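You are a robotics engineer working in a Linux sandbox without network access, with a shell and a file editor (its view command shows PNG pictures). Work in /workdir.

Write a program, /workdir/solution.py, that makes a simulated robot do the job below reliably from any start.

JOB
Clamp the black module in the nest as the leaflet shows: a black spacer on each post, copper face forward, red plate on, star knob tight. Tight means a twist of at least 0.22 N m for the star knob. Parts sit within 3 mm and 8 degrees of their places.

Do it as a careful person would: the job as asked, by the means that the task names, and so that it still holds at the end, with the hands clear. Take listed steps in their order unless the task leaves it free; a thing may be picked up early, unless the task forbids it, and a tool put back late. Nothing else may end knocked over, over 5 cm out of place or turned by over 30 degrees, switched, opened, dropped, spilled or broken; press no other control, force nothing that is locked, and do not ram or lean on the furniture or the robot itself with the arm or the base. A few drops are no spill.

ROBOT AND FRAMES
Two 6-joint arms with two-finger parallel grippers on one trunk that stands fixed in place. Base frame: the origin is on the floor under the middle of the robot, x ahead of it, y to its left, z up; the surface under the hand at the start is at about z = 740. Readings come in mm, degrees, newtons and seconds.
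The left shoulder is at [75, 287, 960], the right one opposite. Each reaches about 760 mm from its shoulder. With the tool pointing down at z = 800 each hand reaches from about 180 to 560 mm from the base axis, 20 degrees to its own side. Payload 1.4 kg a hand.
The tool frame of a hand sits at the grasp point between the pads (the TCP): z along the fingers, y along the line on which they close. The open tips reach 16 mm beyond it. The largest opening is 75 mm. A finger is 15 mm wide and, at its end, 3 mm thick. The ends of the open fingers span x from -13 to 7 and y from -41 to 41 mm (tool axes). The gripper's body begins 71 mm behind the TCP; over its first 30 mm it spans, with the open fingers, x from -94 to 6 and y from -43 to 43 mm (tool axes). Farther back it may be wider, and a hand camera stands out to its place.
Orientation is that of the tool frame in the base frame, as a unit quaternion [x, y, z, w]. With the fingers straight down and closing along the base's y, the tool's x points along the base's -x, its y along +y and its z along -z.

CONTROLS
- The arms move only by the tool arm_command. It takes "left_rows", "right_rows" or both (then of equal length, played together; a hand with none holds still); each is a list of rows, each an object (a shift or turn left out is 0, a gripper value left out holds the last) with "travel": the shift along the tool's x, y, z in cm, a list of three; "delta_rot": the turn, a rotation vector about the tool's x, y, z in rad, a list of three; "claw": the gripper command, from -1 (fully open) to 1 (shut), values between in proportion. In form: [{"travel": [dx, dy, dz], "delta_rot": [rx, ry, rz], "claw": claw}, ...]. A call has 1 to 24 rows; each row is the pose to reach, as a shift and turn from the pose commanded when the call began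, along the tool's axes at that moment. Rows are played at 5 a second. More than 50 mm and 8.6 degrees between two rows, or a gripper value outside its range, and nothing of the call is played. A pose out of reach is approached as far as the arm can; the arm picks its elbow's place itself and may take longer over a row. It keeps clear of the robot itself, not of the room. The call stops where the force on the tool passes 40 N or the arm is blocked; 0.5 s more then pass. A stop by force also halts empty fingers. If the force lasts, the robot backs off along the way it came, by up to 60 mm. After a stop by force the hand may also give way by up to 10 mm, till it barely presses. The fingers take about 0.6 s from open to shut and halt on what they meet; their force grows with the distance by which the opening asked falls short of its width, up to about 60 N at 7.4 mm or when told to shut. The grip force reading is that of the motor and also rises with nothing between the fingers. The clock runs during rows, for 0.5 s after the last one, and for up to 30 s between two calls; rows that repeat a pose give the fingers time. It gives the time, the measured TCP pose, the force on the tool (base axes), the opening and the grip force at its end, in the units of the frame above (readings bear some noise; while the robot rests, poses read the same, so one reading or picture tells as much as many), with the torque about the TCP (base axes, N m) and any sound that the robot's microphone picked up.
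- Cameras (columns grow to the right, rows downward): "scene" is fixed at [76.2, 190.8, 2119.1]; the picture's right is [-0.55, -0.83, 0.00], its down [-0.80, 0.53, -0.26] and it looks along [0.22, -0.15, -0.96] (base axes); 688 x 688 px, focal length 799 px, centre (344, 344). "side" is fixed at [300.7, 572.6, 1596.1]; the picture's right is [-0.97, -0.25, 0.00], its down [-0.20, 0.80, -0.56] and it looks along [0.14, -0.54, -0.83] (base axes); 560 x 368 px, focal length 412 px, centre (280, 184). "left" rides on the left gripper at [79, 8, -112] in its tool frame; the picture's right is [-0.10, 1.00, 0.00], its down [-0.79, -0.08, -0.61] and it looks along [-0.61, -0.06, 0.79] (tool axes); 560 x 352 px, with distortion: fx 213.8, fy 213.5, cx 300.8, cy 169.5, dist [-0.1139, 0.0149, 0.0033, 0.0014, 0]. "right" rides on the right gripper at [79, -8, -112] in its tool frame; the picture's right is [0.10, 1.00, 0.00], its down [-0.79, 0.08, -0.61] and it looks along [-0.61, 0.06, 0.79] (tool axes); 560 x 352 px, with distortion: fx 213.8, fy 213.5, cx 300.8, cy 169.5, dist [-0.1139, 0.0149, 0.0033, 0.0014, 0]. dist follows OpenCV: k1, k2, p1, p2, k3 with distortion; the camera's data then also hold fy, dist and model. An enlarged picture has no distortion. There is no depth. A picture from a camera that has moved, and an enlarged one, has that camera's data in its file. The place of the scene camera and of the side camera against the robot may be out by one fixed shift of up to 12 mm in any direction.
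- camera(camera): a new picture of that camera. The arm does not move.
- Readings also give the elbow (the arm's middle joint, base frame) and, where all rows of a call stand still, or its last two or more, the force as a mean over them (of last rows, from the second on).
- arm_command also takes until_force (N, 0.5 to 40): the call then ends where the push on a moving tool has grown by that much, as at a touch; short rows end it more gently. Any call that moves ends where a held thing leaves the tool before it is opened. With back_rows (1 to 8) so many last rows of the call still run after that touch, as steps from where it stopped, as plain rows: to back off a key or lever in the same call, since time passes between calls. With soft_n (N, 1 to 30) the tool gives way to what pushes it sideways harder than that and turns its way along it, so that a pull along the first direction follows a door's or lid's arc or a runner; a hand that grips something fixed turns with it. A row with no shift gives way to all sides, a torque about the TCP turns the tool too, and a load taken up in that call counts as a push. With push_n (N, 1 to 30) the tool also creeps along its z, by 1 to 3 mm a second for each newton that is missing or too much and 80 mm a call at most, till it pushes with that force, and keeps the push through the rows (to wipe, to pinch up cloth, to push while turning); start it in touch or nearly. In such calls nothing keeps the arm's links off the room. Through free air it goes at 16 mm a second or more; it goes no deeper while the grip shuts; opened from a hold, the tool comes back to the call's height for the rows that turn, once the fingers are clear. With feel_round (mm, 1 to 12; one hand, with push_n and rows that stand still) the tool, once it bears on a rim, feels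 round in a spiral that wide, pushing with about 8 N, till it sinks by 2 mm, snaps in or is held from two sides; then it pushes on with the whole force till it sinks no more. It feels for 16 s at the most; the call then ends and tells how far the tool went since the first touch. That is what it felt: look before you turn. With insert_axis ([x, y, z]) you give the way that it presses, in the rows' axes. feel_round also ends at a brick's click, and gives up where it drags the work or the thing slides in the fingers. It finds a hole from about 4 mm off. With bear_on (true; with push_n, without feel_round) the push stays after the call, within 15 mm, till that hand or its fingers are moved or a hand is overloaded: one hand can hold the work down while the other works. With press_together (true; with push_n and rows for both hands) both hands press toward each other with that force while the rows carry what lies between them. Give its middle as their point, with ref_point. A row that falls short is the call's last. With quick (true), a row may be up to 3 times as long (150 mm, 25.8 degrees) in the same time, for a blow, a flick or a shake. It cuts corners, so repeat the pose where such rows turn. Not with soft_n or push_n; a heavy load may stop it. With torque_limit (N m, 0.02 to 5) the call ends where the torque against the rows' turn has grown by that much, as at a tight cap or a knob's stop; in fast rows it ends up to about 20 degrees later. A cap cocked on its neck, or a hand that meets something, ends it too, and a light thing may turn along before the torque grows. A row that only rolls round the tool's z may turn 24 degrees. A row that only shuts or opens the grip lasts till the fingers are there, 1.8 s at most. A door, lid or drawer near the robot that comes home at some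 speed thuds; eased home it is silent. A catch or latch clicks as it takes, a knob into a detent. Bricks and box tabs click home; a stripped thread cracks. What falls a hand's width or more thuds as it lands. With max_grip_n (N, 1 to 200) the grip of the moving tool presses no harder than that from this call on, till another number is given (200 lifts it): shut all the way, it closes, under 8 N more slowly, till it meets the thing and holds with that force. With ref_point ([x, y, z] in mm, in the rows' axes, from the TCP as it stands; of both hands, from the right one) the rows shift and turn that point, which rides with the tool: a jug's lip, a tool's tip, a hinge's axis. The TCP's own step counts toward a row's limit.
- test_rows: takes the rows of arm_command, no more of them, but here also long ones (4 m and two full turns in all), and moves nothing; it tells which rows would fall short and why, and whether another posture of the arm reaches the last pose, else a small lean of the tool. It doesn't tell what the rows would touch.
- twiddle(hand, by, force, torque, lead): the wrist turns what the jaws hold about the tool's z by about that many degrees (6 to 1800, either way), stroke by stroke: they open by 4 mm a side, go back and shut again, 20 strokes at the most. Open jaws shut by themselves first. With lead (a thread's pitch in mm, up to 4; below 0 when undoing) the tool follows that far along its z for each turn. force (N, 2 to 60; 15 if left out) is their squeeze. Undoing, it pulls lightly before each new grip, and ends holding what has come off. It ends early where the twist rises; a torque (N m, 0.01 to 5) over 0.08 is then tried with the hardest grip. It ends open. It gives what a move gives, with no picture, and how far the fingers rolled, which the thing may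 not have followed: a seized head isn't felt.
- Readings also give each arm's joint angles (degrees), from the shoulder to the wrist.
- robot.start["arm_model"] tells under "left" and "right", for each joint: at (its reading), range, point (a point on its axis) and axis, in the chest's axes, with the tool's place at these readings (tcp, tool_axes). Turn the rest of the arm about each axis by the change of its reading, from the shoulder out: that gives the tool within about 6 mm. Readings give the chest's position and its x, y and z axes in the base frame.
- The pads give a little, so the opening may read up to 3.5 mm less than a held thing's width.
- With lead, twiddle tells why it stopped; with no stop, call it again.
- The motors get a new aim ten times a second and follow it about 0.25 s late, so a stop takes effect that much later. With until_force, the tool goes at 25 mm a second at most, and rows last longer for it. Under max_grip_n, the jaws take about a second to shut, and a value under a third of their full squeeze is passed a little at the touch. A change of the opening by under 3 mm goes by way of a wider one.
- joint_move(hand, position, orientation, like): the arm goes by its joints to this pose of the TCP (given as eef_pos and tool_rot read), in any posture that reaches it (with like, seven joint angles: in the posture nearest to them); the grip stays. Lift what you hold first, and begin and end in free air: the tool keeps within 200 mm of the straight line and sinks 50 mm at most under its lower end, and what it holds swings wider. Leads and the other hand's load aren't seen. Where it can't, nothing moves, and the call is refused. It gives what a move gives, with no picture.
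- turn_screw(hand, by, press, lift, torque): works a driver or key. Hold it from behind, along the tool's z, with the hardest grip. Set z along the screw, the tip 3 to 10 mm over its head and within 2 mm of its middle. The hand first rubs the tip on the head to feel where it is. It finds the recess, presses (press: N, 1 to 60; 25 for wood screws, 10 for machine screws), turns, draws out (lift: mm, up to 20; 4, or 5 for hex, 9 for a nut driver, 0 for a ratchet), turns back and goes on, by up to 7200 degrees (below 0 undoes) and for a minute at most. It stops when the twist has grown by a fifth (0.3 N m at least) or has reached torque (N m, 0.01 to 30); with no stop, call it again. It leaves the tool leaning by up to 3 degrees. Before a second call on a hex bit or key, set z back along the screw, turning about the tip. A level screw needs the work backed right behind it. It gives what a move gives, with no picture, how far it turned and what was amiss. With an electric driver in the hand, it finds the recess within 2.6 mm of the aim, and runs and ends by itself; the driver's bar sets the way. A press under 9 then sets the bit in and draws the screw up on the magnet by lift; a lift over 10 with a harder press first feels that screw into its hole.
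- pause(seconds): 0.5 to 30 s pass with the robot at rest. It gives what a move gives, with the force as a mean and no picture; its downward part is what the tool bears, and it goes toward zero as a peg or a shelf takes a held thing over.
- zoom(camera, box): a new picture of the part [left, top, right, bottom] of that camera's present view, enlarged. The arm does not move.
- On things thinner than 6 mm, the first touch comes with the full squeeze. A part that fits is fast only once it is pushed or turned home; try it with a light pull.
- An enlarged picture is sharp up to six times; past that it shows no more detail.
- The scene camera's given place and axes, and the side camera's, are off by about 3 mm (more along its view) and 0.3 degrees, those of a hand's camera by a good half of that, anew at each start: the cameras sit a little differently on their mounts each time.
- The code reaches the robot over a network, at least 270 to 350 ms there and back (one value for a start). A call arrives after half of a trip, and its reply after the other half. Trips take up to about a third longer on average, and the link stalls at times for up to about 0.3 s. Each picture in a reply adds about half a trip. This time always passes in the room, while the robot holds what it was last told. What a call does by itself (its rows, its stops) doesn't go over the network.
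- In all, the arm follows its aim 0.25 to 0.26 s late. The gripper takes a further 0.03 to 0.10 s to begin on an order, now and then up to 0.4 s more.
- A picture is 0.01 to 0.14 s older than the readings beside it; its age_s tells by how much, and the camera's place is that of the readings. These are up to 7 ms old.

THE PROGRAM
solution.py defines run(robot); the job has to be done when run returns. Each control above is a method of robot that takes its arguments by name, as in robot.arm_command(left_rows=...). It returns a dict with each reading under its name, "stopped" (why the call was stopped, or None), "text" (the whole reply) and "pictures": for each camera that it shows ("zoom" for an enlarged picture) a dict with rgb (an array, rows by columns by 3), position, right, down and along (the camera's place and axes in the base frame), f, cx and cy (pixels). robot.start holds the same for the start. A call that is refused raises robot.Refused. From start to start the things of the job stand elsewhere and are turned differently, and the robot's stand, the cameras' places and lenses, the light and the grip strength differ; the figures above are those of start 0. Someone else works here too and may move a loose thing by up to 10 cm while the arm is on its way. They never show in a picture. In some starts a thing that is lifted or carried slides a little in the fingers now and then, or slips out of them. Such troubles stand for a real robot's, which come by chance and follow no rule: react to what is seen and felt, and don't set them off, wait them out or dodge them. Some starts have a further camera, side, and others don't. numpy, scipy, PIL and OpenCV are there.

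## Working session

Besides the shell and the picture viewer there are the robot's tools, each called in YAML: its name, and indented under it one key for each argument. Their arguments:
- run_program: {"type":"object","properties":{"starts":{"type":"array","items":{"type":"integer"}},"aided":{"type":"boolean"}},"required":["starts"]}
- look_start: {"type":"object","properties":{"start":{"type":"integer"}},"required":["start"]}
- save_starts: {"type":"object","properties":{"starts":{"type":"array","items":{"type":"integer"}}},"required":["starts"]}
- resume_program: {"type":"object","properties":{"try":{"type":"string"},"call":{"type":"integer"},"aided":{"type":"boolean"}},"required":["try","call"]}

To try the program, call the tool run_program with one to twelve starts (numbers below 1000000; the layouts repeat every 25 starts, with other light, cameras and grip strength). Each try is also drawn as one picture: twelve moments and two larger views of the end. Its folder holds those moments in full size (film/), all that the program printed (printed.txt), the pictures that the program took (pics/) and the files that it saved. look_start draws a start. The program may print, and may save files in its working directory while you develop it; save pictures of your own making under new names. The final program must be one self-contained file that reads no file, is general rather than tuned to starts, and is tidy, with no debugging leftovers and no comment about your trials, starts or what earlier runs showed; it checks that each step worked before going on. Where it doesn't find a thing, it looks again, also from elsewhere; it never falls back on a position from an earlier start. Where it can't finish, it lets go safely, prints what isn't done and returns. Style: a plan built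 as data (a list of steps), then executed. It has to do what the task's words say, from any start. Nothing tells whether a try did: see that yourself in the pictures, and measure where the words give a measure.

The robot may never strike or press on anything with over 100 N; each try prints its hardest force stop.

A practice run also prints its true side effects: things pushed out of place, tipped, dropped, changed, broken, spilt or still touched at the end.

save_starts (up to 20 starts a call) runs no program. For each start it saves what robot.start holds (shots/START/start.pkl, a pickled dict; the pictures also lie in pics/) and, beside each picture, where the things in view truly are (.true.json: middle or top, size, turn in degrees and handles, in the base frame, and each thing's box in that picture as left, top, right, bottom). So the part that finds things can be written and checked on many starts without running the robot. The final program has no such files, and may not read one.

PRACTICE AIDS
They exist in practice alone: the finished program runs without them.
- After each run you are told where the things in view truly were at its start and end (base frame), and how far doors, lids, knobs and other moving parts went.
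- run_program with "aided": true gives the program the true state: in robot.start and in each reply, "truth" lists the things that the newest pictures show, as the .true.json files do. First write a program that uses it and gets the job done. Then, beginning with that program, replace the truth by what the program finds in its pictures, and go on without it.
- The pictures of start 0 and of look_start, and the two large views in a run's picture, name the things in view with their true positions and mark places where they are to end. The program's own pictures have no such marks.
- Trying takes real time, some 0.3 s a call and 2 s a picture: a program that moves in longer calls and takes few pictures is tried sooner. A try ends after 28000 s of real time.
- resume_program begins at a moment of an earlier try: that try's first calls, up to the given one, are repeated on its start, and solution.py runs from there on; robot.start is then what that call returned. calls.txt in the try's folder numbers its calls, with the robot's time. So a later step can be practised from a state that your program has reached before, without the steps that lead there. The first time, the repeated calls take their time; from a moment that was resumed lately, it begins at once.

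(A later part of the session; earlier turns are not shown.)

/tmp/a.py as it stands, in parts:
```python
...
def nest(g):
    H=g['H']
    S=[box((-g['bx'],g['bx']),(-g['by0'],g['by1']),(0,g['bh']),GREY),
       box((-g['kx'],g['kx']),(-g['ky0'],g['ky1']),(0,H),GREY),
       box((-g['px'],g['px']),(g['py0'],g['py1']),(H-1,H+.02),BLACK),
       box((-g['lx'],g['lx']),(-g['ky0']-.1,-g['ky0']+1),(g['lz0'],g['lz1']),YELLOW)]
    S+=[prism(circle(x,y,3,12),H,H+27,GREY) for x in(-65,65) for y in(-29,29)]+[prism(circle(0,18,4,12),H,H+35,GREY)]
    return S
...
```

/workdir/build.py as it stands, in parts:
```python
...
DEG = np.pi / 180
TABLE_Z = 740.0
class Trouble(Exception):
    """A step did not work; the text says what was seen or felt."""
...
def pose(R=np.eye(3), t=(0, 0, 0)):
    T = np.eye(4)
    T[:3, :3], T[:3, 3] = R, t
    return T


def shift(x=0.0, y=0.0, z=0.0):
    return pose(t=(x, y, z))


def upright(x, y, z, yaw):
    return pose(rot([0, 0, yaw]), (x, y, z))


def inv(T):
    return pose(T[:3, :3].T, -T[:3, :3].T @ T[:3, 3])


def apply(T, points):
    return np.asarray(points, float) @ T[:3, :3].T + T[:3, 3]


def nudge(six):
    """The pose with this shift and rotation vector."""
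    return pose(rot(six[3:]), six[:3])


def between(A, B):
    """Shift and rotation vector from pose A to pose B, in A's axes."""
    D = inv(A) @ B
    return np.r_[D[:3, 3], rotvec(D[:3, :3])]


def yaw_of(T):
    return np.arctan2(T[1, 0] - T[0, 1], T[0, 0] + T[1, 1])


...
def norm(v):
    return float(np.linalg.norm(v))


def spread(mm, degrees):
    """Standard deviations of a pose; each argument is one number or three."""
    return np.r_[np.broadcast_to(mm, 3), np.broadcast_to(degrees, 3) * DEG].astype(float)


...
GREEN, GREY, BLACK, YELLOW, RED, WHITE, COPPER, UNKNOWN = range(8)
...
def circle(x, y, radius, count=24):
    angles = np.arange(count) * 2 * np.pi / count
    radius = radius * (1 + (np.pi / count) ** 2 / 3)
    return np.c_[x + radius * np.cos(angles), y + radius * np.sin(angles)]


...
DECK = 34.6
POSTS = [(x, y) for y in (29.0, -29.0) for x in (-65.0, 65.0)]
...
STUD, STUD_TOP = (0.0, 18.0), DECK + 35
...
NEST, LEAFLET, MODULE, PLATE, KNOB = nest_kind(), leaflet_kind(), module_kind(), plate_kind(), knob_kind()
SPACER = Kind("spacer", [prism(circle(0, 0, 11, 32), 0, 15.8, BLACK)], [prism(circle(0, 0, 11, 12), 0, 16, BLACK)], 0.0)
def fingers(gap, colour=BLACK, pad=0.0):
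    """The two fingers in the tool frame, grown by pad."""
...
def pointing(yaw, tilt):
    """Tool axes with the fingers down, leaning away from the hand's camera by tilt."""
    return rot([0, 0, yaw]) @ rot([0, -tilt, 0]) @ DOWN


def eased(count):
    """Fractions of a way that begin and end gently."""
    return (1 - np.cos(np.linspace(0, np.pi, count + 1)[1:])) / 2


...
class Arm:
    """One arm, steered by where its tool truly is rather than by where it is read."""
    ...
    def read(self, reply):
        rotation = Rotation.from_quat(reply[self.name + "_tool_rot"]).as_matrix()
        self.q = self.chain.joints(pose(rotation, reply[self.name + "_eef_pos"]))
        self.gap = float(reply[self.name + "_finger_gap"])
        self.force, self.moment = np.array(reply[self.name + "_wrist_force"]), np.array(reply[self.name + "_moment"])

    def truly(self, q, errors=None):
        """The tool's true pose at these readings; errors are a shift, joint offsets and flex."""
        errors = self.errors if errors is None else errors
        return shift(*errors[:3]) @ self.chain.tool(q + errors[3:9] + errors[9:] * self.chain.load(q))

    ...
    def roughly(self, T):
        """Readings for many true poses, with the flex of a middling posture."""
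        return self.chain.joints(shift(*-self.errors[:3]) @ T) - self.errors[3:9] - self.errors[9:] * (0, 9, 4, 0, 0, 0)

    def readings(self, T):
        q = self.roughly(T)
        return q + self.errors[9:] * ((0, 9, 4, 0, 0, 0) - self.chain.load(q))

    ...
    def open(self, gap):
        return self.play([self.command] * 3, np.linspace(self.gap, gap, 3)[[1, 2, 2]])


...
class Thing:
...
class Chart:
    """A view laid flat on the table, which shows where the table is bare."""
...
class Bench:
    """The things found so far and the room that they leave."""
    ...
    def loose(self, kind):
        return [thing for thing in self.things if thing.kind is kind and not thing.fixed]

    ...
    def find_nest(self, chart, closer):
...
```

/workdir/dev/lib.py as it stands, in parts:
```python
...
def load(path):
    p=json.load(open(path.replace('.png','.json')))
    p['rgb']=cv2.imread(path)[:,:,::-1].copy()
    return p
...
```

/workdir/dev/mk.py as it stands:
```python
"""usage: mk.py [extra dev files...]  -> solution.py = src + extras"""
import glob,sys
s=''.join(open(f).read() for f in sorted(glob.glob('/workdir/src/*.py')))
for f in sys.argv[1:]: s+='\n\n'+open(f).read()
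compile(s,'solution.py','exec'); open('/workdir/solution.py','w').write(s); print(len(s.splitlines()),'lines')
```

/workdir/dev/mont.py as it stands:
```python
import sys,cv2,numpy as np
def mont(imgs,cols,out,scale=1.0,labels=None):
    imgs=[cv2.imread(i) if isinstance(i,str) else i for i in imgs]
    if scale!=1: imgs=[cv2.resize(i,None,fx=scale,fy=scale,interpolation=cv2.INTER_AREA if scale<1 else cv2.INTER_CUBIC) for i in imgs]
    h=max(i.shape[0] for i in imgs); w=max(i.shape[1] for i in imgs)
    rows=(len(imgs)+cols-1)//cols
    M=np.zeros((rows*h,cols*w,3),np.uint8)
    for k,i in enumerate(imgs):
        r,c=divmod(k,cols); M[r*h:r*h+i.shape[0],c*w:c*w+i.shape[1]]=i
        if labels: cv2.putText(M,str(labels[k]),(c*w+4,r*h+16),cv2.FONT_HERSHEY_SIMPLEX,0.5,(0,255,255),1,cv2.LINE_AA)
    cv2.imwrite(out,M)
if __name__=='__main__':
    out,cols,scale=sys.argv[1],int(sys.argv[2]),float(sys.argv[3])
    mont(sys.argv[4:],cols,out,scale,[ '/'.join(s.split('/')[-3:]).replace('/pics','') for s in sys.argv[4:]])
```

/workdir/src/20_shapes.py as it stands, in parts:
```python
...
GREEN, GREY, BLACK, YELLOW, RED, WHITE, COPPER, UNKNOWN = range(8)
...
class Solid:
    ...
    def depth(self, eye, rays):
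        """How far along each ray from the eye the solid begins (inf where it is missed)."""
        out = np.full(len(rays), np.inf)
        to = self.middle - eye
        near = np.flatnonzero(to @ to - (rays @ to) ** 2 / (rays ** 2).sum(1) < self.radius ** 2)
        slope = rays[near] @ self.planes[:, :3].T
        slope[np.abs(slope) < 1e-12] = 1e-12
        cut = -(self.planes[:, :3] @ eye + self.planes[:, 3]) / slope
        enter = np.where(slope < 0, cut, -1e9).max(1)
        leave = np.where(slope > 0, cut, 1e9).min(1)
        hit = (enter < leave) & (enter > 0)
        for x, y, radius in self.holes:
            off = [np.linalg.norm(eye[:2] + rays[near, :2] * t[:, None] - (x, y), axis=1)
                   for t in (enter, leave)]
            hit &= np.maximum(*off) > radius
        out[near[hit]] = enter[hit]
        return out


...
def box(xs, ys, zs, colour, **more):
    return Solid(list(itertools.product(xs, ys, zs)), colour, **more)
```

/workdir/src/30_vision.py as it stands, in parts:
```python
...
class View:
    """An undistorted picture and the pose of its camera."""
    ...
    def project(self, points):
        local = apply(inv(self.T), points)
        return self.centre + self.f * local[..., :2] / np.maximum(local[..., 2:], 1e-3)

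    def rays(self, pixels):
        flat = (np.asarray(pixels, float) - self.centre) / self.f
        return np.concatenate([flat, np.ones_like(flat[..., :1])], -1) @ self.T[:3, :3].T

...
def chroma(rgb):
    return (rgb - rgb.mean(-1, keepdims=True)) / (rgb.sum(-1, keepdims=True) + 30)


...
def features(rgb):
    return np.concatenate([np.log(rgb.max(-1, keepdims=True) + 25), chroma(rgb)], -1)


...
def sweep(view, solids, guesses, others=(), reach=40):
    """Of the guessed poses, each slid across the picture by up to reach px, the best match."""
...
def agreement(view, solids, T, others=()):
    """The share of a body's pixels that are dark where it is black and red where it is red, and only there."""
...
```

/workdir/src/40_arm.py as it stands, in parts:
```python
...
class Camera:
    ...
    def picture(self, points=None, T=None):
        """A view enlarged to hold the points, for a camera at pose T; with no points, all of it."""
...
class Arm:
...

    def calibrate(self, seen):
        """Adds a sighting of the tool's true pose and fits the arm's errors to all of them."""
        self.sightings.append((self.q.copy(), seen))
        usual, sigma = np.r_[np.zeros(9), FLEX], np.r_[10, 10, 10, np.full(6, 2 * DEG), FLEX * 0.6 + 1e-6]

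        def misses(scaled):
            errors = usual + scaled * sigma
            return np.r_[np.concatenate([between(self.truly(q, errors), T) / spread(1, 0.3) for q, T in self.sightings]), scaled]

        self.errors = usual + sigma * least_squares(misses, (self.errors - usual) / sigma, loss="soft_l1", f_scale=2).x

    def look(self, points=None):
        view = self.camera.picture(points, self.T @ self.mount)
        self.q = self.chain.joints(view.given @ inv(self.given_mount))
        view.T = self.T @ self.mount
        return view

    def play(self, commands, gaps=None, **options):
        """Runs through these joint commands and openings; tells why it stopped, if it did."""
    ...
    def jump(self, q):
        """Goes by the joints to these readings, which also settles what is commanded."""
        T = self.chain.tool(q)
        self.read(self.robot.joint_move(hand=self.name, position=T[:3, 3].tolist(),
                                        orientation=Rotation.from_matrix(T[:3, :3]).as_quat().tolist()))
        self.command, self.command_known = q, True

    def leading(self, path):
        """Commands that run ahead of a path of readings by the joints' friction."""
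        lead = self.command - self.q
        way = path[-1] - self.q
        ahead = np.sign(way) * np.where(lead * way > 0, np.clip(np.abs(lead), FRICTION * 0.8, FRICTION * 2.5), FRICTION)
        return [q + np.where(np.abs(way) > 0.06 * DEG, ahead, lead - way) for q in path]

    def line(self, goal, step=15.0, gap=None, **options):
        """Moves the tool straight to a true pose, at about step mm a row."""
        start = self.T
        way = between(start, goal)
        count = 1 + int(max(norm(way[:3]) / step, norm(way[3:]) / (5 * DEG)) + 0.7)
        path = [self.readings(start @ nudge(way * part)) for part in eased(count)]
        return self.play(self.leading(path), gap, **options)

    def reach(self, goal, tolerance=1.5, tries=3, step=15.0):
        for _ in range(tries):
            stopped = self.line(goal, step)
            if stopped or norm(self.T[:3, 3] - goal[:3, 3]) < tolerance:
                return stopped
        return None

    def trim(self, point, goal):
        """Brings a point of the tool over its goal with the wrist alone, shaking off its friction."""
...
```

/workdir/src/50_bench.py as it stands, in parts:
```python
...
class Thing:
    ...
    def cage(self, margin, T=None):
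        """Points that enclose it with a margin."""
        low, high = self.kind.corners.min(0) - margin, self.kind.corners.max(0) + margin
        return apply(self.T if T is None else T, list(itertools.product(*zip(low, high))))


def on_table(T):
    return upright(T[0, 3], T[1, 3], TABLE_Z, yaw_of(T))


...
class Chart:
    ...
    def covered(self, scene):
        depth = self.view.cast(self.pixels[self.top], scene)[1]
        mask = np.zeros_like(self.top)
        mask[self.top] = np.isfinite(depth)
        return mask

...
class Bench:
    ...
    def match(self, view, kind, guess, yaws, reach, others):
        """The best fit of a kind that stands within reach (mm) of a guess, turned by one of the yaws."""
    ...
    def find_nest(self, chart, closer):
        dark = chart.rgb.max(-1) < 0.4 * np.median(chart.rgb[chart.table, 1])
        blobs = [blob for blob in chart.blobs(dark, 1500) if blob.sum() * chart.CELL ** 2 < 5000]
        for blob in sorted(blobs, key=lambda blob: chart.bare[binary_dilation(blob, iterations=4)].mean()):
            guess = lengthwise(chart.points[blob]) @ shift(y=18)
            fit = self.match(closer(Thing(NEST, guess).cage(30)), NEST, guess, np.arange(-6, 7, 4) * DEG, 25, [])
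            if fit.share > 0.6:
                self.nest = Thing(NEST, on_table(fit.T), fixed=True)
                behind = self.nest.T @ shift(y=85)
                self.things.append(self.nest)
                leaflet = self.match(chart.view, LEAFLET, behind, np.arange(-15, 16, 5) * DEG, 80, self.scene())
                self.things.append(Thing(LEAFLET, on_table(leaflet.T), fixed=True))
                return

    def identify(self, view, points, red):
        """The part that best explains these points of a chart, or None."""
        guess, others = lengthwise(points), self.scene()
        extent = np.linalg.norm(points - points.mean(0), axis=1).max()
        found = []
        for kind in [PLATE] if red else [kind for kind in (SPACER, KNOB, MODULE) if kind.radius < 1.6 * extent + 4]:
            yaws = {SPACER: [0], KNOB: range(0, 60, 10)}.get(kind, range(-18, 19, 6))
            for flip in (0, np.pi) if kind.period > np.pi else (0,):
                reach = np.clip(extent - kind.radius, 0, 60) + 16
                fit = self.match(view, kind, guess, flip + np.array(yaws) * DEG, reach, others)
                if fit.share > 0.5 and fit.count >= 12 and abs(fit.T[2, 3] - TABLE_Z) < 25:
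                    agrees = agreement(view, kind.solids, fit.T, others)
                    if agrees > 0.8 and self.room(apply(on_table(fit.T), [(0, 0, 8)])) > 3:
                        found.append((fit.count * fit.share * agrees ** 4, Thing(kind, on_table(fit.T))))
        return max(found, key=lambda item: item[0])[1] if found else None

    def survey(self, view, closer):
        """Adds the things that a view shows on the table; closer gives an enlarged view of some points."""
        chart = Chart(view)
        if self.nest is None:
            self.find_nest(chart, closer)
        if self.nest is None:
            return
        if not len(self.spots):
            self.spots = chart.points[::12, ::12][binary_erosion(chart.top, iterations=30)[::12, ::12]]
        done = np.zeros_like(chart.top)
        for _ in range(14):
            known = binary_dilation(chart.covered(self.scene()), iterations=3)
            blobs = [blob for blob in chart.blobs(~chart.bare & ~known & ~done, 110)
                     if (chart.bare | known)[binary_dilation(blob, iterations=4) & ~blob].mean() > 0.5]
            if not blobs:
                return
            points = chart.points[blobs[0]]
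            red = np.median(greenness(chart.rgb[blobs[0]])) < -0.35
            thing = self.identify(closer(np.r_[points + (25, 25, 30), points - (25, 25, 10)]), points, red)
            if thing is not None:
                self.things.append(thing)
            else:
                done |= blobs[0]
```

```bash
cd /workdir; python3 - <<'EOF'
s=open('src/20_shapes.py').read()
s=s.replace('''        near = np.flatnonzero(to @ to - (rays @ to) ** 2 / (rays ** 2).sum(1) < self.radius ** 2)
        slope = rays[near] @ self.planes[:, :3].T
        slope[np.abs(slope) < 1e-12] = 1e-12
        cut = -(self.planes[:, :3] @ eye + self.planes[:, 3]) / slope
        enter = np.where(slope < 0, cut, -1e9).max(1)
        leave = np.where(slope > 0, cut, 1e9).min(1)
''','''        near = np.flatnonzero(to @ to - (rays @ to) ** 2 / np.einsum("nc,nc->n", rays, rays) < self.radius ** 2)
        if not len(near):
            return out
        slope = self.planes[:, :3] @ rays[near].T + 1e-12
        cut = -(self.planes[:, :3] @ eye + self.planes[:, 3])[:, None] / slope
        enter = np.where(slope < 0, cut, -1e9).max(0)
        leave = np.where(slope > 0, cut, 1e9).min(0)
''')
open('src/20_shapes.py','w').write(s)
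s=open('src/30_vision.py').read()
s=s.replace('''    return (rgb - rgb.mean(-1, keepdims=True)) / (rgb.sum(-1, keepdims=True) + 30)''','''    total = rgb[..., :1] + rgb[..., 1:2] + rgb[..., 2:]
    return (rgb - total / 3) / (total + 30)''')
s=s.replace('''    return np.concatenate([np.log(rgb.max(-1, keepdims=True) + 25), chroma(rgb)], -1)''','''    light = np.maximum(np.maximum(rgb[..., :1], rgb[..., 1:2]), rgb[..., 2:])
    return np.concatenate([np.log(light + 25), chroma(rgb)], -1)''')
open('src/30_vision.py','w').write(s)
EOF
cat > src/60_planner.py <<'EOF'


# ---------------------------------------------------------------- choosing grips and ways

CARRY_Z = TABLE_Z + STUD_TOP + 12
TILTS = np.array([0, 10, 20, 27, 33, 38]) * DEG
OPENING = 11.0


def filled(solids, spacing):
    """Points spread through some solids."""
    pairs = [pair for solid in solids for pair in itertools.combinations(solid.points, 2)]
    points = np.concatenate([np.linspace(a, b, 2 + int(norm(a - b) / spacing)) for a, b in pairs])
    return points[np.unique((points / spacing).round(), axis=0, return_index=True)[1]]


FINGER = np.r_[fingers(0)[2].points, filled(fingers(0)[2:3], 4.5), filled(fingers(0)[3:], 13)]
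BODY = filled([box((-94, 6), (-62, 62), (-100, -54), BLACK), box((58, 100), (-28, 28), (-135, -92), BLACK)], 21)


def hand_points(gap):
    finger = FINGER + (0, gap / 2, 0)
    return np.r_[finger, finger * (1, -1, 1), BODY]


def placed(Ts, points):
    """The points under each of many poses."""
    return points @ np.swapaxes(Ts[..., :3, :3], -1, -2) + Ts[..., None, :3, 3]


class Grips:
    """The ways to hold a kind: tool poses in its frame, for each turn and tilt."""

    def __init__(self, middle, tips, widths):
        self.widths = np.array(list(widths.values()), float)
        self.T = np.array([[self.grip(turn * DEG, tilt, middle, tips) for tilt in TILTS] for turn in widths])

    @staticmethod
    def grip(turn, tilt, middle, tips):
        R = pointing(turn, tilt)
        pinch = R @ (-2, 0, 9)
        return pose(R, (middle[0] - pinch[0], middle[1] - pinch[1], tips - (FINGER @ R.T)[:, 2].min()))


GRIPS = {SPACER: Grips((0, 0), 3.5, dict.fromkeys(range(0, 360, 15), 22)),
         KNOB: Grips((0, 0), 20.5, dict.fromkeys(range(0, 360, 60), 35)),
         MODULE: Grips((0, 0), 29.5, {0: 20, 180: 20}),
         PLATE: Grips((0, -10), 9.0, {90: 60, 270: 60, 0: 10, 180: 10})}


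def costs(bench, arm, thing, T, *but):
    """What each grip costs with a thing at pose T: inf where it is out of reach or has no room."""
    grips = GRIPS[thing.kind]
    tools = T @ grips.T
    above = shift(z=CARRY_Z - T[2, 3]) @ tools
    q = arm.roughly(tools)
    slack = np.minimum(arm.chain.slack(q), arm.chain.slack(arm.roughly(above)))
    cost = np.full(slack.shape, np.inf)
    for turn in np.flatnonzero((slack > 3).any(1)):
        tilts = np.flatnonzero(slack[turn] > 3)
        points = placed(tools[turn, tilts], hand_points(grips.widths[turn] + OPENING))
        room = np.minimum(bench.room(points, thing, *but), bench.room(points + (0, 0, 25), thing, *but))
        cost[turn, tilts] = np.where(room > 1.5, 30 / np.clip(room, 1, 15), np.inf)
    return cost + 60 / np.clip(slack, 1, 25) + (TILTS / (20 * DEG)) ** 2 + (q[..., 5] / 1.2) ** 2 + 6 * q[..., 4] ** 2


class Transfer:
    """The cheapest way for one arm to take a thing from one pose and set it down at another."""

    def __init__(self, arm, thing, goal, take, leave):
        if thing.kind.period < np.pi:
            total = take[:, None] + leave[None]
        else:
            total = np.where(np.eye(len(take), dtype=bool)[..., None], (take + leave)[:, None], np.inf)
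        first, second, tilt = np.unravel_index(total.argmin(), total.shape)
        grips = GRIPS[thing.kind]
        self.arm, self.thing, self.cost = arm, thing, total.min()
        self.grip, self.width = grips.T[first, tilt], grips.widths[first]
        self.goal = goal @ grips.T[second, tilt] @ inv(self.grip)
        self.final = False


def choose(bench, arms, things, goal):
    """The next transfer that brings one of the things to a goal, by way of a free spot if need be."""
    take = {(arm, thing): costs(bench, arm, thing, thing.T) for arm in arms for thing in things}
    leave = {arm: costs(bench, arm, things[0], goal) for arm in arms}
    best = min((Transfer(arm, thing, goal, cost, leave[arm]) for (arm, thing), cost in take.items()), key=lambda t: t.cost)
    best.final = True
    if best.cost < 30:
        return best
    kind = things[0].kind
    yaws = np.arange(0, 360, 20) * DEG if kind.period > np.pi else [0]
    thing = min(take, key=lambda key: take[key].min())[1]
    body = filled(kind.bulk, 12)
    tried = 0
    for x, y, _ in sorted(bench.spots, key=lambda spot: np.hypot(spot[0] - 340, spot[1] - 0.3 * thing.T[1, 3])):
        spots = np.array([upright(x, y, TABLE_Z, yaw) for yaw in yaws])
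        spots = spots[bench.room(placed(spots, body), thing) > 20]
        for spot in spots:
            there = {arm: costs(bench, arm, thing, spot) for arm in arms}
            onward = min(Transfer(arm, thing, goal, there[arm], leave[arm]).cost for arm in arms)
            for arm in arms:
                relay = Transfer(arm, thing, spot, take[arm, thing], there[arm])
                relay.cost += onward
                if relay.cost < best.cost and onward < 29:
                    best = relay
        tried += len(spots) > 0
        if tried >= 8 and np.isfinite(best.cost):
            break
    if not np.isfinite(best.cost):
        raise Trouble(f"no grip brings the {kind.name} to its place")
    return best


def route(bench, arm, goal, gap):
    """Readings along a free way from where the arm is to a true pose."""
    points, but = hand_points(gap), ()
    if arm.held is not None:
        points, but = np.r_[points, apply(arm.grip, filled(arm.held.kind.bulk, 12))], (arm.held,)
    start = arm.T
    ways = []
    for back, up in ((0, 0), (30, 20), (70, 30), (120, 50)):
        corners = [start, shift(-back, 0, up) @ start, shift(-back, 0, up) @ goal, goal] if back else [start, goal]
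        if min(arm.chain.slack(arm.readings(T)) for T in corners[1:-1] or [goal]) < -2:
            continue
        Ts = []
        for A, B in zip(corners, corners[1:]):
            first, last = arm.readings(A), arm.readings(B)
            count = 2 + int(max(norm(A[:3, 3] - B[:3, 3]) / 26, np.abs(last - first).max() / (5.5 * DEG)))
            for part in eased(count):
                T = arm.truly(first + (last - first) * part)
                Ts.append(shift(z=A[2, 3] + (B[2, 3] - A[2, 3]) * part - T[2, 3]) @ T)
        room = bench.room(placed(np.array(Ts), points), *but)
        ways.append((room.min(), Ts))
        if room.min() >= min(10, room[0] - 1, room[-1] - 1):
            break
    room, Ts = max(ways, key=lambda way: way[0], default=(0, []))
    if room < 2:
        raise Trouble("no free way for the arm")
    return [arm.readings(T) for T in Ts]


def viewpoints(bench, arm, target):
    """Tool poses, clear of everything, from which the hand's camera sees a point."""
    Ts = []
    for yaw, tilt, away in itertools.product(range(-120, 121, 20), (-10, 5, 20, 35), (200, 260, 320)):
        R = pointing(yaw * DEG, tilt * DEG)
        Ts.append(pose(R, target - R @ (arm.mount[:3, 3] + away * np.array([-0.4, 0, 0.917]))))
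    Ts = np.array(Ts)
    Ts = Ts[(arm.chain.slack(arm.roughly(Ts)) > 10) & (Ts[:, 2, 3] > CARRY_Z + 35)]
    return Ts[bench.room(placed(Ts, hand_points(75))) > 39]
EOF
cat > /tmp/h.py <<'EOF'
import sys; sys.path.insert(0,'/workdir/dev')
from lib import *
class R: pass
NY={0:(505,25),1:(455,25),2:(455,-75),3:(455,-75),4:(505,-125),5:(555,-75),6:(555,-125),7:(455,-75),8:(505,-75),9:(505,25),10:(455,25),11:(455,25),12:(505,25),13:(455,25),14:(555,-75)}
KN={'sample module':MODULE,'clamp plate':PLATE,'nest spacer':SPACER,'star knob':KNOB}
def world(st):
    r=R(); r.start=pickle.load(open(f'/workdir/shots/{st}/start.pkl','rb')); A=[Arm(r,h) for h in('left','right')]
    f=f'/tmp/w{st}.pkl'
    if not os.path.exists(f):
        v=View(r.start['pictures']['scene']); b=Bench()
        try: b.find_nest(Chart(v),lambda p:v)
        except Exception as e: print(e)
        pickle.dump([t.T for t in b.things],open(f,'wb'))
    Ts=pickle.load(open(f,'rb')); b=Bench()
    if not Ts: Ts=[upright(*NY[st],740,-np.pi/2)]; Ts.append(Ts[0]@shift(y=85))
    b.nest=Thing(NEST,Ts[0],True); b.things=[b.nest,Thing(LEAFLET,Ts[1],True)]; seen=set()
    for c in('scene','side','left','right'):
        f=f'/workdir/shots/{st}/pics/000_{c}.true.json'
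        if os.path.exists(f):
            for t in json.load(open(f))['things']:
                if t['name'] in KN and tuple(t['centre']) not in seen: seen.add(tuple(t['centre'])); b.things.append(Thing(KN[t['name']],upright(*t['centre'][:2],740,t['yaw']*DEG)))
    b.spots=apply(b.nest.T,[(x,y,0) for x in range(-370,371,24) for y in range(-145,150,24)])
    return b,A
if __name__=='__main__':
  for st in range(15):
    b,A=world(st); N=b.nest.T; t0=time.time(); out=[]
    for kind,goal in [(SPACER,shift(x,y,DECK)) for x,y in POSTS]+[(MODULE,shift(0,-18,9)),(PLATE,shift(0,0,DECK+16)),(KNOB,shift(*STUD,DECK+22))]:
        for k in range(3):
            if not b.loose(kind): break
            try: t=choose(b,A,b.loose(kind),N@goal)
            except Trouble as e: out.append(kind.name[:2]+':FAIL'); break
            out.append(f"{kind.name[:2]}{'' if t.final else '>'}{t.arm.name[0].upper()}{round(np.arccos(-t.grip[2,2])/DEG)}/{t.cost:.0f}"); t.thing.T=t.goal
            if t.final: t.thing.fixed=True; break
    print(st,N[:2,3].round(),round(time.time()-t0,1),*out,[len(viewpoints(b,a,apply(N,(0,0,25)))) for a in A])
EOF
python3 /tmp/h.py
```

```text
0 [553.  27.] 7.5 spL27/19 spR33/21 spL20/17 spL27/20 mo>R0/36 moL33/25 pl>R10/25 plL27/15 knL33/17 [15, 13]
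1 [465.  27.] 3.6 spL10/16 spR20/17 spL10/16 spR10/17 moL0/25 plR20/14 knL20/14 [29, 19]
2 [464. -73.] 2.0 spL20/17 spR20/17 spL10/16 spL33/22 moR10/17 plR0/12 knR10/13 [16, 40]
3 [457. -70.] 2.8 spR20/17 spR10/16 spL10/16 spR27/19 moR0/17 plR0/14 knR10/13 [17, 40]
4 [ 507. -126.] 1.9 spR20/17 spR20/17 spR20/18 spR27/19 moR0/21 plR10/12 knR20/14 [7, 36]
5 [544. -65.] 5.3 spL33/21 spR20/18 spL20/18 spR10/16 mo>L20/33 moR27/21 plR20/13 knR27/15 [9, 17]
6 [ 554. -121.] 4.4 spR27/20 spR20/17 spR27/19 sp>L20/27 spR10/16 moR20/20 plR0/16 knR20/15 [5, 19]
7 [454. -73.] 50.6 spR20/17 spR10/16 spL10/16 spR10/16 mo>L0/26 moR10/16 pl:FAIL knR10/9 [17, 42]
8 [508. -79.] 2.6 spR27/19 spR10/17 spL20/17 spL38/23 moR0/26 plR10/11 knR20/14 [12, 24]
9 [501.  35.] 4.9 spL20/17 spL27/20 spL10/16 spL20/17 moL10/19 pl>R20/27 plL20/14 knL27/15 [18, 16]
10 [452.  36.] 3.3 spL10/16 spL20/17 spL0/15 spL10/16 moL0/20 plR20/14 knR27/18 [37, 19]
11 [508.  24.] 7.2 spL20/17 spR20/18 spL10/16 spL20/18 mo>L0/31 moR27/21 plR27/17 knL20/14 [18, 16]
12 [499. -72.] 3.1 spR27/19 spR10/18 spL20/17 spL33/21 moR33/23 plR10/14 knR20/14 [14, 26]
13 [456.  27.] 5.9 spL10/16 spR20/18 spL0/15 spL38/26 moL10/17 pl>R10/21 plL10/12 knR20/14 [32, 19]
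14 [554.  75.] 7.9 spL20/18 spL33/21 spL10/16 spL20/19 mo>R0/35 moL27/22 pl>R0/22 plL20/13 knL27/15 [17, 8]
```

```bash
cd /workdir; cat > /tmp/g.py <<'EOF'
import sys; sys.path.insert(0,'/tmp')
from h import *
b,A=world(7); t=b.loose(PLATE)[0]; print(t.T[:2,3],yaw_of(t.T)/DEG,b.things[1].T[:2,3]); print(costs(b,A[1],t,t.T)); a=A[1]
tools=t.T@GRIPS[PLATE].T; print(a.chain.slack(a.roughly(tools)),a.chain.slack(a.roughly(shift(z=80)@tools)))
EOF
python3 /tmp/g.py
```

```text
[ 586. -265.] -155.0 [ 537.08 -114.02]
[[inf inf inf inf inf inf]
 [inf inf inf inf inf inf]
 [inf inf inf inf inf inf]
 [inf inf inf inf inf inf]]
[[-14.8    8.84  21.04  26.72  30.47  32.97]
 [ 12.25   7.28 -14.8  -14.8  -14.8  -14.8 ]
 [-40.1  -41.68 -43.65 -45.21 -46.64 -47.88]
 [-14.8    9.97  37.71  50.59  59.8   66.54]] [[-14.8  -14.8    8.35  16.63  21.88  25.44]
 [  7.72 -14.8  -14.8  -14.8  -16.53 -19.43]
 [-40.1  -41.68 -43.65 -45.21 -46.64 -47.88]
 [-14.8  -14.8   29.7   44.31  54.58  62.12]]
```

```bash
cd /workdir; python3 - <<'EOF'
s=open('src/50_bench.py').read()
s=s.replace('''                behind = self.nest.T @ shift(y=85)
                self.things.append(self.nest)
                leaflet = self.match(chart.view, LEAFLET, behind, np.arange(-15, 16, 5) * DEG, 80, self.scene())
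''','''                self.things.append(self.nest)
                leaflet = max((self.match(chart.view, LEAFLET, self.nest.T @ shift(x, 85), np.arange(-15, 16, 5) * DEG,
                                          45, self.scene()[:1]) for x in range(-160, 161, 80)), key=lambda fit: fit.count)
''')
open('src/50_bench.py','w').write(s)
s=open('src/40_arm.py').read()
s=s.replace('''        """Adds a sighting of the tool's true pose and fits the arm's errors to all of them."""
        self.sightings.append((self.q.copy(), seen))
''','''        """Fits the arm's errors to its sightings: readings, each with the camera's true pose."""
''').replace("def calibrate(self, seen):","def calibrate(self):")
s=s.replace('''            return np.r_[np.concatenate([between(self.truly(q, errors), T) / spread(1, 0.3) for q, T in self.sightings]), scaled]
''','''            off = [between(self.truly(q, errors), T @ inv(self.mount)) / spread(1, 0.3) for q, T in self.sightings]
            return np.concatenate(off + [scaled])
''')
open('src/40_arm.py','w').write(s)
EOF
cat > src/70_skills.py <<'EOF'


# ---------------------------------------------------------------- skills

HOLD_SIGMA = {SPACER: spread((1, 0.3, 1), (0.5, 0.5, 0.01)), KNOB: spread((1, 0.3, 1), (0.5, 0.5, 0.5)),
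              MODULE: spread((1, 0.3, 1), (0.5, 0.5, 0.5)), PLATE: spread((1, 0.3, 1), (0.5, 0.5, 0.5))}


class Worker:
    def __init__(self, robot):
        self.robot, self.bench = robot, Bench()
        self.arms = [Arm(robot, name) for name in ("left", "right")]
        self.cameras = [Camera(robot, name) for name in ("scene", "side") if name in robot.start["pictures"]]
        self.busy = None

    # ---- moving

    def rest_pose(self, arm):
        turn = np.sign(arm.chain.base[1]) * 65 * DEG
        return pose(pointing(turn, 0), arm.chain.base + 215 * np.array([np.cos(turn), np.sin(turn), 0]))

    def park(self):
        if self.busy is not None:
            self.travel(self.busy, self.rest_pose(self.busy))
        self.busy = None

    def travel(self, arm, goal, gap=None):
        if self.busy is not arm:
            self.park()
        self.busy = arm
        if not arm.command_known:
            arm.jump(arm.readings(shift(z=8) @ arm.T))
        stopped = arm.play(arm.leading(route(self.bench, arm, goal, arm.gap if gap is None else gap)), gap)
        if stopped:
            raise Trouble(f"the {arm.name} arm stopped on its way: {stopped}")

    # ---- looking

    def in_the_way(self, arm, *but):
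        """All that a hand's camera may see besides the given things."""
        scene = self.bench.scene(arm.held, *but) + [(fingers(arm.gap, UNKNOWN, 1.0), arm.T)]
        if arm.held is not None and arm.held not in but:
            scene.append((arm.held.kind.solids, arm.T @ arm.grip))
        return scene

    def survey(self):
        self.park()
        for camera in self.cameras[:1]:
            self.bench.survey(camera.picture(), camera.picture)

    def calibrate(self, arm):
        """Learns where the arm and its fingers truly are, from views of the nest in unlike postures."""
        nest = self.bench.nest
        options = viewpoints(self.bench, arm, apply(nest.T, (0, 0, 25)))
        postures, tried, views = arm.roughly(options), [], []
        while len(arm.sightings) < 5 and len(tried) < min(9, len(options)):
            apart = np.linalg.norm(postures[:, None] - postures[tried], axis=2).min(1) if tried else arm.chain.slack(postures)
            tried.append(apart.argmax())
            self.travel(arm, options[tried[-1]], 60)
            doubt = 20 if len(arm.sightings) > 1 else 45
            view = arm.look(np.r_[nest.cage(doubt / 2), apply(arm.T, [(0, -45, 0), (0, 45, 0)])])
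            others = self.in_the_way(arm, nest)[-1:]
            guesses = [shift(*view.T[:3, 2] * deeper) @ nest.T @ upright(0, 0, 0, yaw * DEG)
                       for deeper in (-doubt / 2, 0, doubt / 2) for yaw in (-4, 0, 4)]
            found, _ = sweep(view, NEST.solids, guesses, others, int(doubt * view.f / 200))
            fit = Fit([view], NEST.solids, found, spread(20, 4), others, reaches=(16, 10, 6, 3, 3))
            if fit.share > 0.55 and fit.count > 60:
                arm.sightings.append((arm.q.copy(), nest.T @ inv(fit.T) @ view.T))
                arm.calibrate()
            view.T = arm.mount
            views.append(view)
        if len(arm.sightings) < 3:
            raise Trouble(f"the {arm.name} hand's camera does not find the nest")
        tips = Fit(views, fingers(arm.gap), np.eye(4), spread(2, 0.001), reaches=(8, 5, 3))
        arm.mount = inv(tips.T) @ arm.mount
        arm.calibrate()

    def sight(self, arm, thing, T, reach):
        """Where the hand's camera sees a loose thing that should stand within reach of pose T."""
        view, kind = arm.look(thing.cage(reach + 4, T)), thing.kind
        others = self.in_the_way(arm, thing)
        if reach > 6:
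            fit = self.bench.match(view, kind, T, np.array([-6, 0, 6] if kind.period else [0]) * DEG, reach, others)
        else:
            fit = Fit([view], kind.solids, T, spread(2, (0.5, 0.5, 1 if kind.period else 0.01)), others)
        if fit.share < 0.6 or fit.count < 20 or agreement(view, kind.solids, fit.T, others) < 0.8:
            raise Trouble(f"the {kind.name} is not where it was seen")
        return upright(*fit.T[:3, 3], yaw_of(fit.T))

    def sight_nest(self, arm, T, doubt):
        view = arm.look(self.bench.nest.cage(0, T))
        others = [(solids, T @ inv(self.bench.nest.T) @ at) for solids, at in self.bench.scene(arm.held, self.bench.nest)]
        others += self.in_the_way(arm, *[thing for thing in self.bench.things if thing is not arm.held])
        fit = Fit([view], NEST.solids, T, spread(doubt, 0.4), others, reaches=(8, 5, 3, 2))
        if fit.share < 0.5 or fit.count < 30:
            raise Trouble("the nest is not seen clearly")
        return fit.T

    def sight_held(self, arm):
        thing = arm.held
        view = arm.look(thing.cage(4, arm.T @ arm.grip))
        fit = Fit([view], thing.kind.solids, arm.T @ arm.grip, HOLD_SIGMA[thing.kind], self.in_the_way(arm, thing))
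        arm.grip = inv(arm.T) @ fit.T

    # ---- handling

    def pick(self, transfer):
        arm, thing, grip = transfer.arm, transfer.thing, transfer.grip
        gap = transfer.width + OPENING
        self.travel(arm, shift(z=CARRY_Z - TABLE_Z) @ thing.T @ grip, min(gap + 20, 75))
        seen = self.sight(arm, thing, thing.T, 30)
        clear = thing.kind.height + 6 - apply(grip, FINGER)[:, 2].min()
        arm.line(shift(z=clear) @ seen @ grip, gap=gap)
        seen = self.sight(arm, thing, seen, 5)
        thing.T = on_table(seen)
        arm.reach(shift(z=2) @ seen @ grip, 2.0, 2, step=8)
        arm.reach(seen @ grip, 1.0, 2)
        seen = self.sight(arm, thing, seen, 5)
        off = between(arm.T, seen @ grip)
        arm.play([arm.command] * 5, [gap - 5, transfer.width, 0, 0, 0])
        if abs(arm.gap - transfer.width + 1.5) > 4:
            raise Trouble(f"the fingers closed to {arm.gap:.0f} mm on the {thing.kind.name}")
        arm.held, arm.grip = thing, nudge(off * (1, 0, 1, 0, 1, 0)) @ inv(grip)
        self.sight_held(arm)
        arm.line(shift(z=CARRY_Z - TABLE_Z) @ arm.T, 20)

    def let_go(self, arm):
        thing = arm.held
        arm.open(arm.gap + OPENING + 1.5)
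        arm.held = None
        arm.line(shift(z=CARRY_Z + 15 - apply(arm.T, FINGER)[:, 2].min()) @ arm.T)

    def set_down(self, transfer):
        arm, thing = transfer.arm, transfer.thing
        self.travel(arm, shift(z=CARRY_Z - TABLE_Z) @ transfer.goal @ inv(arm.grip))
        self.sight_held(arm)
        arm.line(shift(z=8) @ transfer.goal @ inv(arm.grip))
        arm.line(shift(z=-5) @ transfer.goal @ inv(arm.grip), 4)
        thing.T = on_table(arm.T @ arm.grip)
        self.let_go(arm)

    def insert(self, transfer, entry):
        """Lowers the held part onto its place; entry is the height above it at which it meets the nest."""
        arm, thing = transfer.arm, transfer.thing
        place = inv(self.bench.nest.T) @ transfer.goal
        nest = self.bench.nest.T

        def tool(height):
            return nest @ shift(z=height) @ place @ inv(arm.grip)

        def error():
            return apply(inv(nest) @ arm.T @ arm.grip, (0, 0, 0)) - place[:3, 3]

        self.travel(arm, tool(max(CARRY_Z - transfer.goal[2, 3], entry + 12)))
        nest = self.sight_nest(arm, nest, 4)
        self.sight_held(arm)
        arm.reach(tool(entry + 3), 1.2, 3, step=8)
        for _ in range(3):
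            nest = self.sight_nest(arm, nest, 1.5)
            note("above", error())
            if norm(error()[:2]) < 0.5:
                break
            arm.trim(arm.grip[:3, 3], tool(entry + 3))
        note("trimmed", error())
        self.sight_held(arm)
        arm.line(tool(entry - 6), 3)
        note("entered", error(), arm.force)
        self.sight_held(arm)
        arm.line(tool(-2), 6)
        note("seated", error(), arm.force)
        nest = self.sight_nest(arm, nest, 1.5)
        self.sight_held(arm)
        note("seen", error(), arm.force)
        thing.T, thing.fixed = transfer.goal, True

    def fetch(self, kind, place):
        """Takes a loose part into a hand that can bring it to its place."""
        for _ in range(3):
            transfer = choose(self.bench, self.arms, self.bench.loose(kind), self.bench.nest.T @ place)
            note("transfer", kind.name, transfer.arm.name, transfer.final, round(np.arccos(-transfer.grip[2, 2]) / DEG), transfer.cost)
            self.pick(transfer)
            if transfer.final:
                return transfer
            self.set_down(transfer)
        raise Trouble(f"the {kind.name} cannot be brought within reach")
EOF
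cat > dev/debug.py <<'EOF'
import os,time,pickle,sys
np.set_printoptions(suppress=True,precision=1,linewidth=200)
_log=open('log.txt','w'); _n=[0]; _clock=[0]
def note(*a):
    print(f'[{_clock[0]}]',*[round(x,2) if isinstance(x,float) else x for x in a],file=_log,flush=True)
_Fit=Fit
class Fit(_Fit):
    def __init__(self,views,solids,guess,*a,**k):
        _Fit.__init__(self,views,solids,guess,*a,**k)
        fr=sys._getframe(1); who=fr.f_code.co_name
        if who=='match': who=fr.f_back.f_code.co_name
        if who in('identify','find_nest','<genexpr>'): return
        _n[0]+=1; v=views[0]
        im=np.ascontiguousarray((255*(v.rgb[:,:,::-1]/255)**.7).astype(np.uint8))
        if self.count:
            i=0
            for o in self.outlines:
                if o.view is v:
                    for p,g in zip(v.project(apply(self.T,o.points)),self.good[i:i+len(o.points)]):
                        cv2.circle(im,tuple(int(x) for x in (p-.5)*16),14,(0,255,0) if g else (255,0,255),-1,cv2.LINE_AA,4)
                i+=len(o.points)
        cv2.putText(im,f'{_n[0]} {who} {self.share:.2f}',(4,14),0,.5,(0,255,255),1)
        cv2.imwrite(f'f{_n[0]:03d}.jpg',im)
        pickle.dump((v.T,v.f,v.centre,guess,self.T,_clock[0]),open(f'f{_n[0]:03d}.pkl','wb'))
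        note(' fit',_n[0],who,self.share,self.count,between(guess,self.T)/[1,1,1,DEG,DEG,DEG],np.array2string(self.sigma[:3],precision=2))
class _Spy:
    def __init__(s,r): s.r=r; s.start=r.start; s.Refused=r.Refused
    def __getattr__(s,n):
        def f(**k):
            out=getattr(s.r,n)(**k); _clock[0]+=1
            if out.get('stopped'): note('STOPPED',out['stopped'])
            for l in out['text'].split('\n'):
                if 'sound' in l or 'heard' in l: note('SOUND',l)
            return out
        return f
EOF
cat > dev/p1.py <<'EOF'
def run(robot):
    w=Worker(_Spy(robot))
    for a in w.arms: a.jump(a.readings(w.rest_pose(a)))
    w.survey()
    for x,y in POSTS:
        place=shift(x,y,DECK)
        for a in w.arms:
            if not a.sightings:
                w.calibrate(a); note('cal',a.errors[:3],a.errors[3:9]/DEG,a.errors[9:]/DEG*10,np.array([between(a.truly(q),T@inv(a.mount))/[1,1,1,DEG,DEG,DEG] for q,T in a.sightings]).std(0))
        t=w.fetch(SPACER,place); w.insert(t,27); w.let_go(t.arm)
    w.park()
EOF
python3 dev/mk.py dev/debug.py dev/p1.py
```

```text
1167 lines
```

run_program:
  starts: [3]

```text
start 3: the program crashed; ended at 107 s after 44 calls; force stops 0; side effects: none; picture: runs/009_start3/film.png
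truly, at the start (base frame, mm): sample module middle [339.0, -299.0, 761.0], turned -109.0 degrees; clamp plate middle [486.0, -367.0, 750.0], turned 69.0 degrees; nest spacer middle [317.0, -129.0, 748.0], turned -82.0 degrees; nest spacer middle [417.0, 126.0, 748.0], turned 121.0 degrees; nest spacer middle [489.0, 247.0, 748.0], turned 35.0 degrees; nest spacer middle [338.0, 124.0, 748.0], turned 149.0 degrees; star knob middle [344.0, -209.0, 757.0], turned -21.0 degrees; nest leaflet middle [636.0, -32.0, 873.0], turned -90.0 degrees
truly, at the end (base frame, mm): sample module middle [339.0, -299.0, 761.0], turned -109.0 degrees; clamp plate middle [486.0, -367.0, 750.0], turned 69.0 degrees; nest spacer middle [317.0, -129.0, 748.0], turned -82.0 degrees; nest spacer middle [417.0, 126.0, 748.0], turned 121.0 degrees; nest spacer middle [489.0, 247.0, 748.0], turned 35.0 degrees; nest spacer middle [353.0, 192.0, 748.0], turned 148.0 degrees; star knob middle [344.0, -209.0, 757.0], turned -21.0 degrees; electronic load middle [383.0, 670.0, 799.0], turned -90.0 degrees; nest leaflet middle [636.0, -32.0, 873.0], turned -90.0 degrees
Traceback (most recent call last):
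  File "solution.py", line 1166, in run
    t=w.fetch(SPACER,place); w.insert(t,27); w.let_go(t.arm)
  File "solution.py", line 1113, in fetch
    self.pick(transfer)
    ~~~~~~~~~^^^^^^^^^^
  File "solution.py", line 1046, in pick
    seen = self.sight(arm, thing, seen, 5)
  File "solution.py", line 1019, in sight
    raise Trouble(f"the {kind.name} is not where it was seen")
<run_path>.Trouble: the spacer is not where it was seen
```

```bash
cd /workdir/runs/009_start3; ls | head -50 | tr '\n' ' '; cat log.txt; tail -8 calls.txt | cut -c1-200; python3 ../../dev/mont.py /tmp/m.png 3 0.8 f001.jpg f003.jpg f005.jpg f009.jpg f013.jpg f014.jpg
```

```text
calls.txt f001.jpg f001.pkl f002.jpg f002.pkl f003.jpg f003.pkl f004.jpg f004.pkl f005.jpg f005.pkl f006.jpg f006.pkl f007.jpg f007.pkl f008.jpg f008.pkl f009.jpg f009.pkl f010.jpg f010.pkl f011.jpg f011.pkl f012.jpg f012.pkl f013.jpg f013.pkl f014.jpg f014.pkl film film.png log.txt pics printed.txt solution.py [15]  fit 1 calibrate 0.8 328 [-2.7 -7.8  6.6 -1.  -0.8  0.1] [0.15 0.47 0.33]
[17]  fit 2 calibrate 0.99 279 [ 0.6  1.8 -1.7  0.1 -0.3 -0.1] [0.47 0.15 0.54]
[20]  fit 3 calibrate 0.83 479 [ 1.  -3.6  2.4 -0.2 -0.2 -0.1] [0.09 0.3  0.19]
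[23]  fit 4 calibrate 0.97 357 [0.2 0.9 0.4 0.  0.2 0.2] [0.4  0.11 0.28]
[25]  fit 5 calibrate 0.92 316 [ 0.2 -1.8  3.2 -0.1  0.3 -0.1] [0.17 0.3  0.4 ]
[25]  fit 6 calibrate 0.94 405 [ 1.3  1.1 -1.7 -0.   0.   0. ] [0.09 0.04 0.24]
[25] cal [ 6.3 -1.9 -2.6] [ 0.4 -1.2 -0.2  1.2 -0.9  1. ] [0.  0.6 1.8 2.6 3.8 0. ] [0.9 0.8 1.8 0.1 0.2 0.1]
[29]  fit 7 calibrate 0.79 411 [-3.  -5.2  4.2 -4.  -2.3 -3.9] [0.12 0.43 0.21]
[32]  fit 8 calibrate 0.97 201 [-3.1 -1.5 -6.5 -0.2 -0.6  0. ] [0.41 0.35 0.62]
[35]  fit 9 calibrate 1.0 297 [-0.7  0.5 -3.3 -0.2  0.5  0.1] [0.18 0.15 0.59]
[38]  fit 10 calibrate 0.9 327 [-1.1  0.9 -0.2  0.  -0.  -0.1] [0.46 0.31 0.39]
[40]  fit 11 calibrate 0.98 280 [-0.9  0.4 -1.5 -0.1 -0.   0.1] [0.13 0.22 0.45]
[40]  fit 12 calibrate 0.81 433 [-1.7 -0.9  0.9 -0.  -0.   0. ] [0.11 0.04 0.28]
[40] cal [-6.3  1.4 -3.7] [ 0.6 -1.1 -1.1 -2.1  1.5  0.1] [0.  0.3 1.9 3.5 6.4 0. ] [0.5 0.7 0.3 0.1 0.1 0.1]
[40] transfer spacer right True 20 17.39
[42]  fit 13 sight 1.0 46 [ 0.5  1.  -1.5  0.  -0.  -0. ] [0.23 0.91 1.37]
[44]  fit 14 sight 0.0 0 [0. 0. 0. 0. 0. 0.] [2. 2. 2.]
37 93.8 s arm_command
38 94.2 s zoom
39 98.1 s arm_command
40 98.4 s zoom
41 103.5 s arm_command
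42 103.8 s zoom
43 106.1 s arm_command
44 106.4 s zoom
```

View /tmp/m.png

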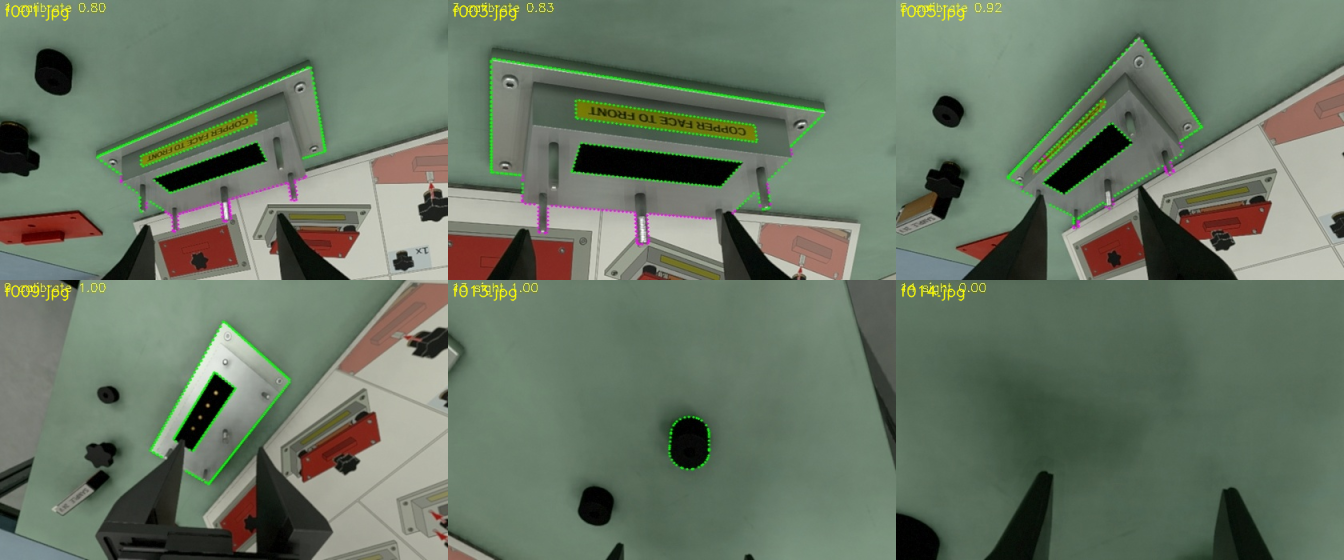

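```bash
cd /workdir; python3 - <<'EOF'
s=open('src/50_bench.py').read()
s=s.replace('''        done = np.zeros_like(chart.top)
''','''        for thing in [thing for thing in self.things if not thing.fixed]:
            shown = chart.covered([(thing.kind.solids, thing.T)]) & chart.seen
            if shown.any() and chart.bare[shown].mean() > 0.5:
                self.things.remove(thing)
        done = np.zeros_like(chart.top)
''')
open('src/50_bench.py','w').write(s)
s=open('src/70_skills.py').read()
s=s.replace('''            raise Trouble(f"the {kind.name} is not where it was seen")''','''            self.bench.things.remove(thing)
            raise Trouble(f"the {kind.name} is not where it was seen")''')
s=s.replace('''        arm.held = None
        arm.line(shift(z=CARRY_Z + 15 - apply(arm.T, FINGER)[:, 2].min()) @ arm.T)
''','''        arm.held = None
        self.rise(arm)
''')
s=s.replace('''    def travel(self''','''    def rise(self, arm):
        lowest = apply(arm.T, FINGER)[:, 2].min()
        if arm.held is not None:
            lowest = apply(arm.T @ arm.grip, arm.held.kind.corners)[:, 2].min()
        if lowest < CARRY_Z - 3:
            arm.line(shift(z=CARRY_Z - lowest) @ arm.T, 18)

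    def travel(self''')
s=s.replace("        arm.line(shift(z=CARRY_Z - TABLE_Z) @ arm.T, 20)\n","        self.rise(arm)\n")
open('src/70_skills.py','w').write(s)
EOF
cat > dev/p1.py <<'EOF'
def run(robot):
    w=Worker(_Spy(robot))
    for a in w.arms: a.jump(a.readings(w.rest_pose(a)))
    w.survey()
    for a in w.arms:
        w.calibrate(a); note('cal',a.errors[:3],a.errors[3:9]/DEG,a.errors[9:]/DEG*10,np.array([between(a.truly(q),T@inv(a.mount))/[1,1,1,DEG,DEG,DEG] for q,T in a.sightings]).std(0))
    for kind,place,entry in [(SPACER,shift(x,y,DECK),27) for x,y in POSTS]+[(MODULE,shift(0,-18,9),26),(PLATE,shift(0,0,DECK+16),19)]:
        for k in range(3):
            try: t=w.fetch(kind,place); break
            except Trouble as e: note('TROUBLE',e); w.rise(w.busy); w.survey()
        w.insert(t,entry); w.let_go(t.arm)
    w.park()
EOF
python3 dev/mk.py dev/debug.py dev/p1.py
```

```text
1180 lines
```

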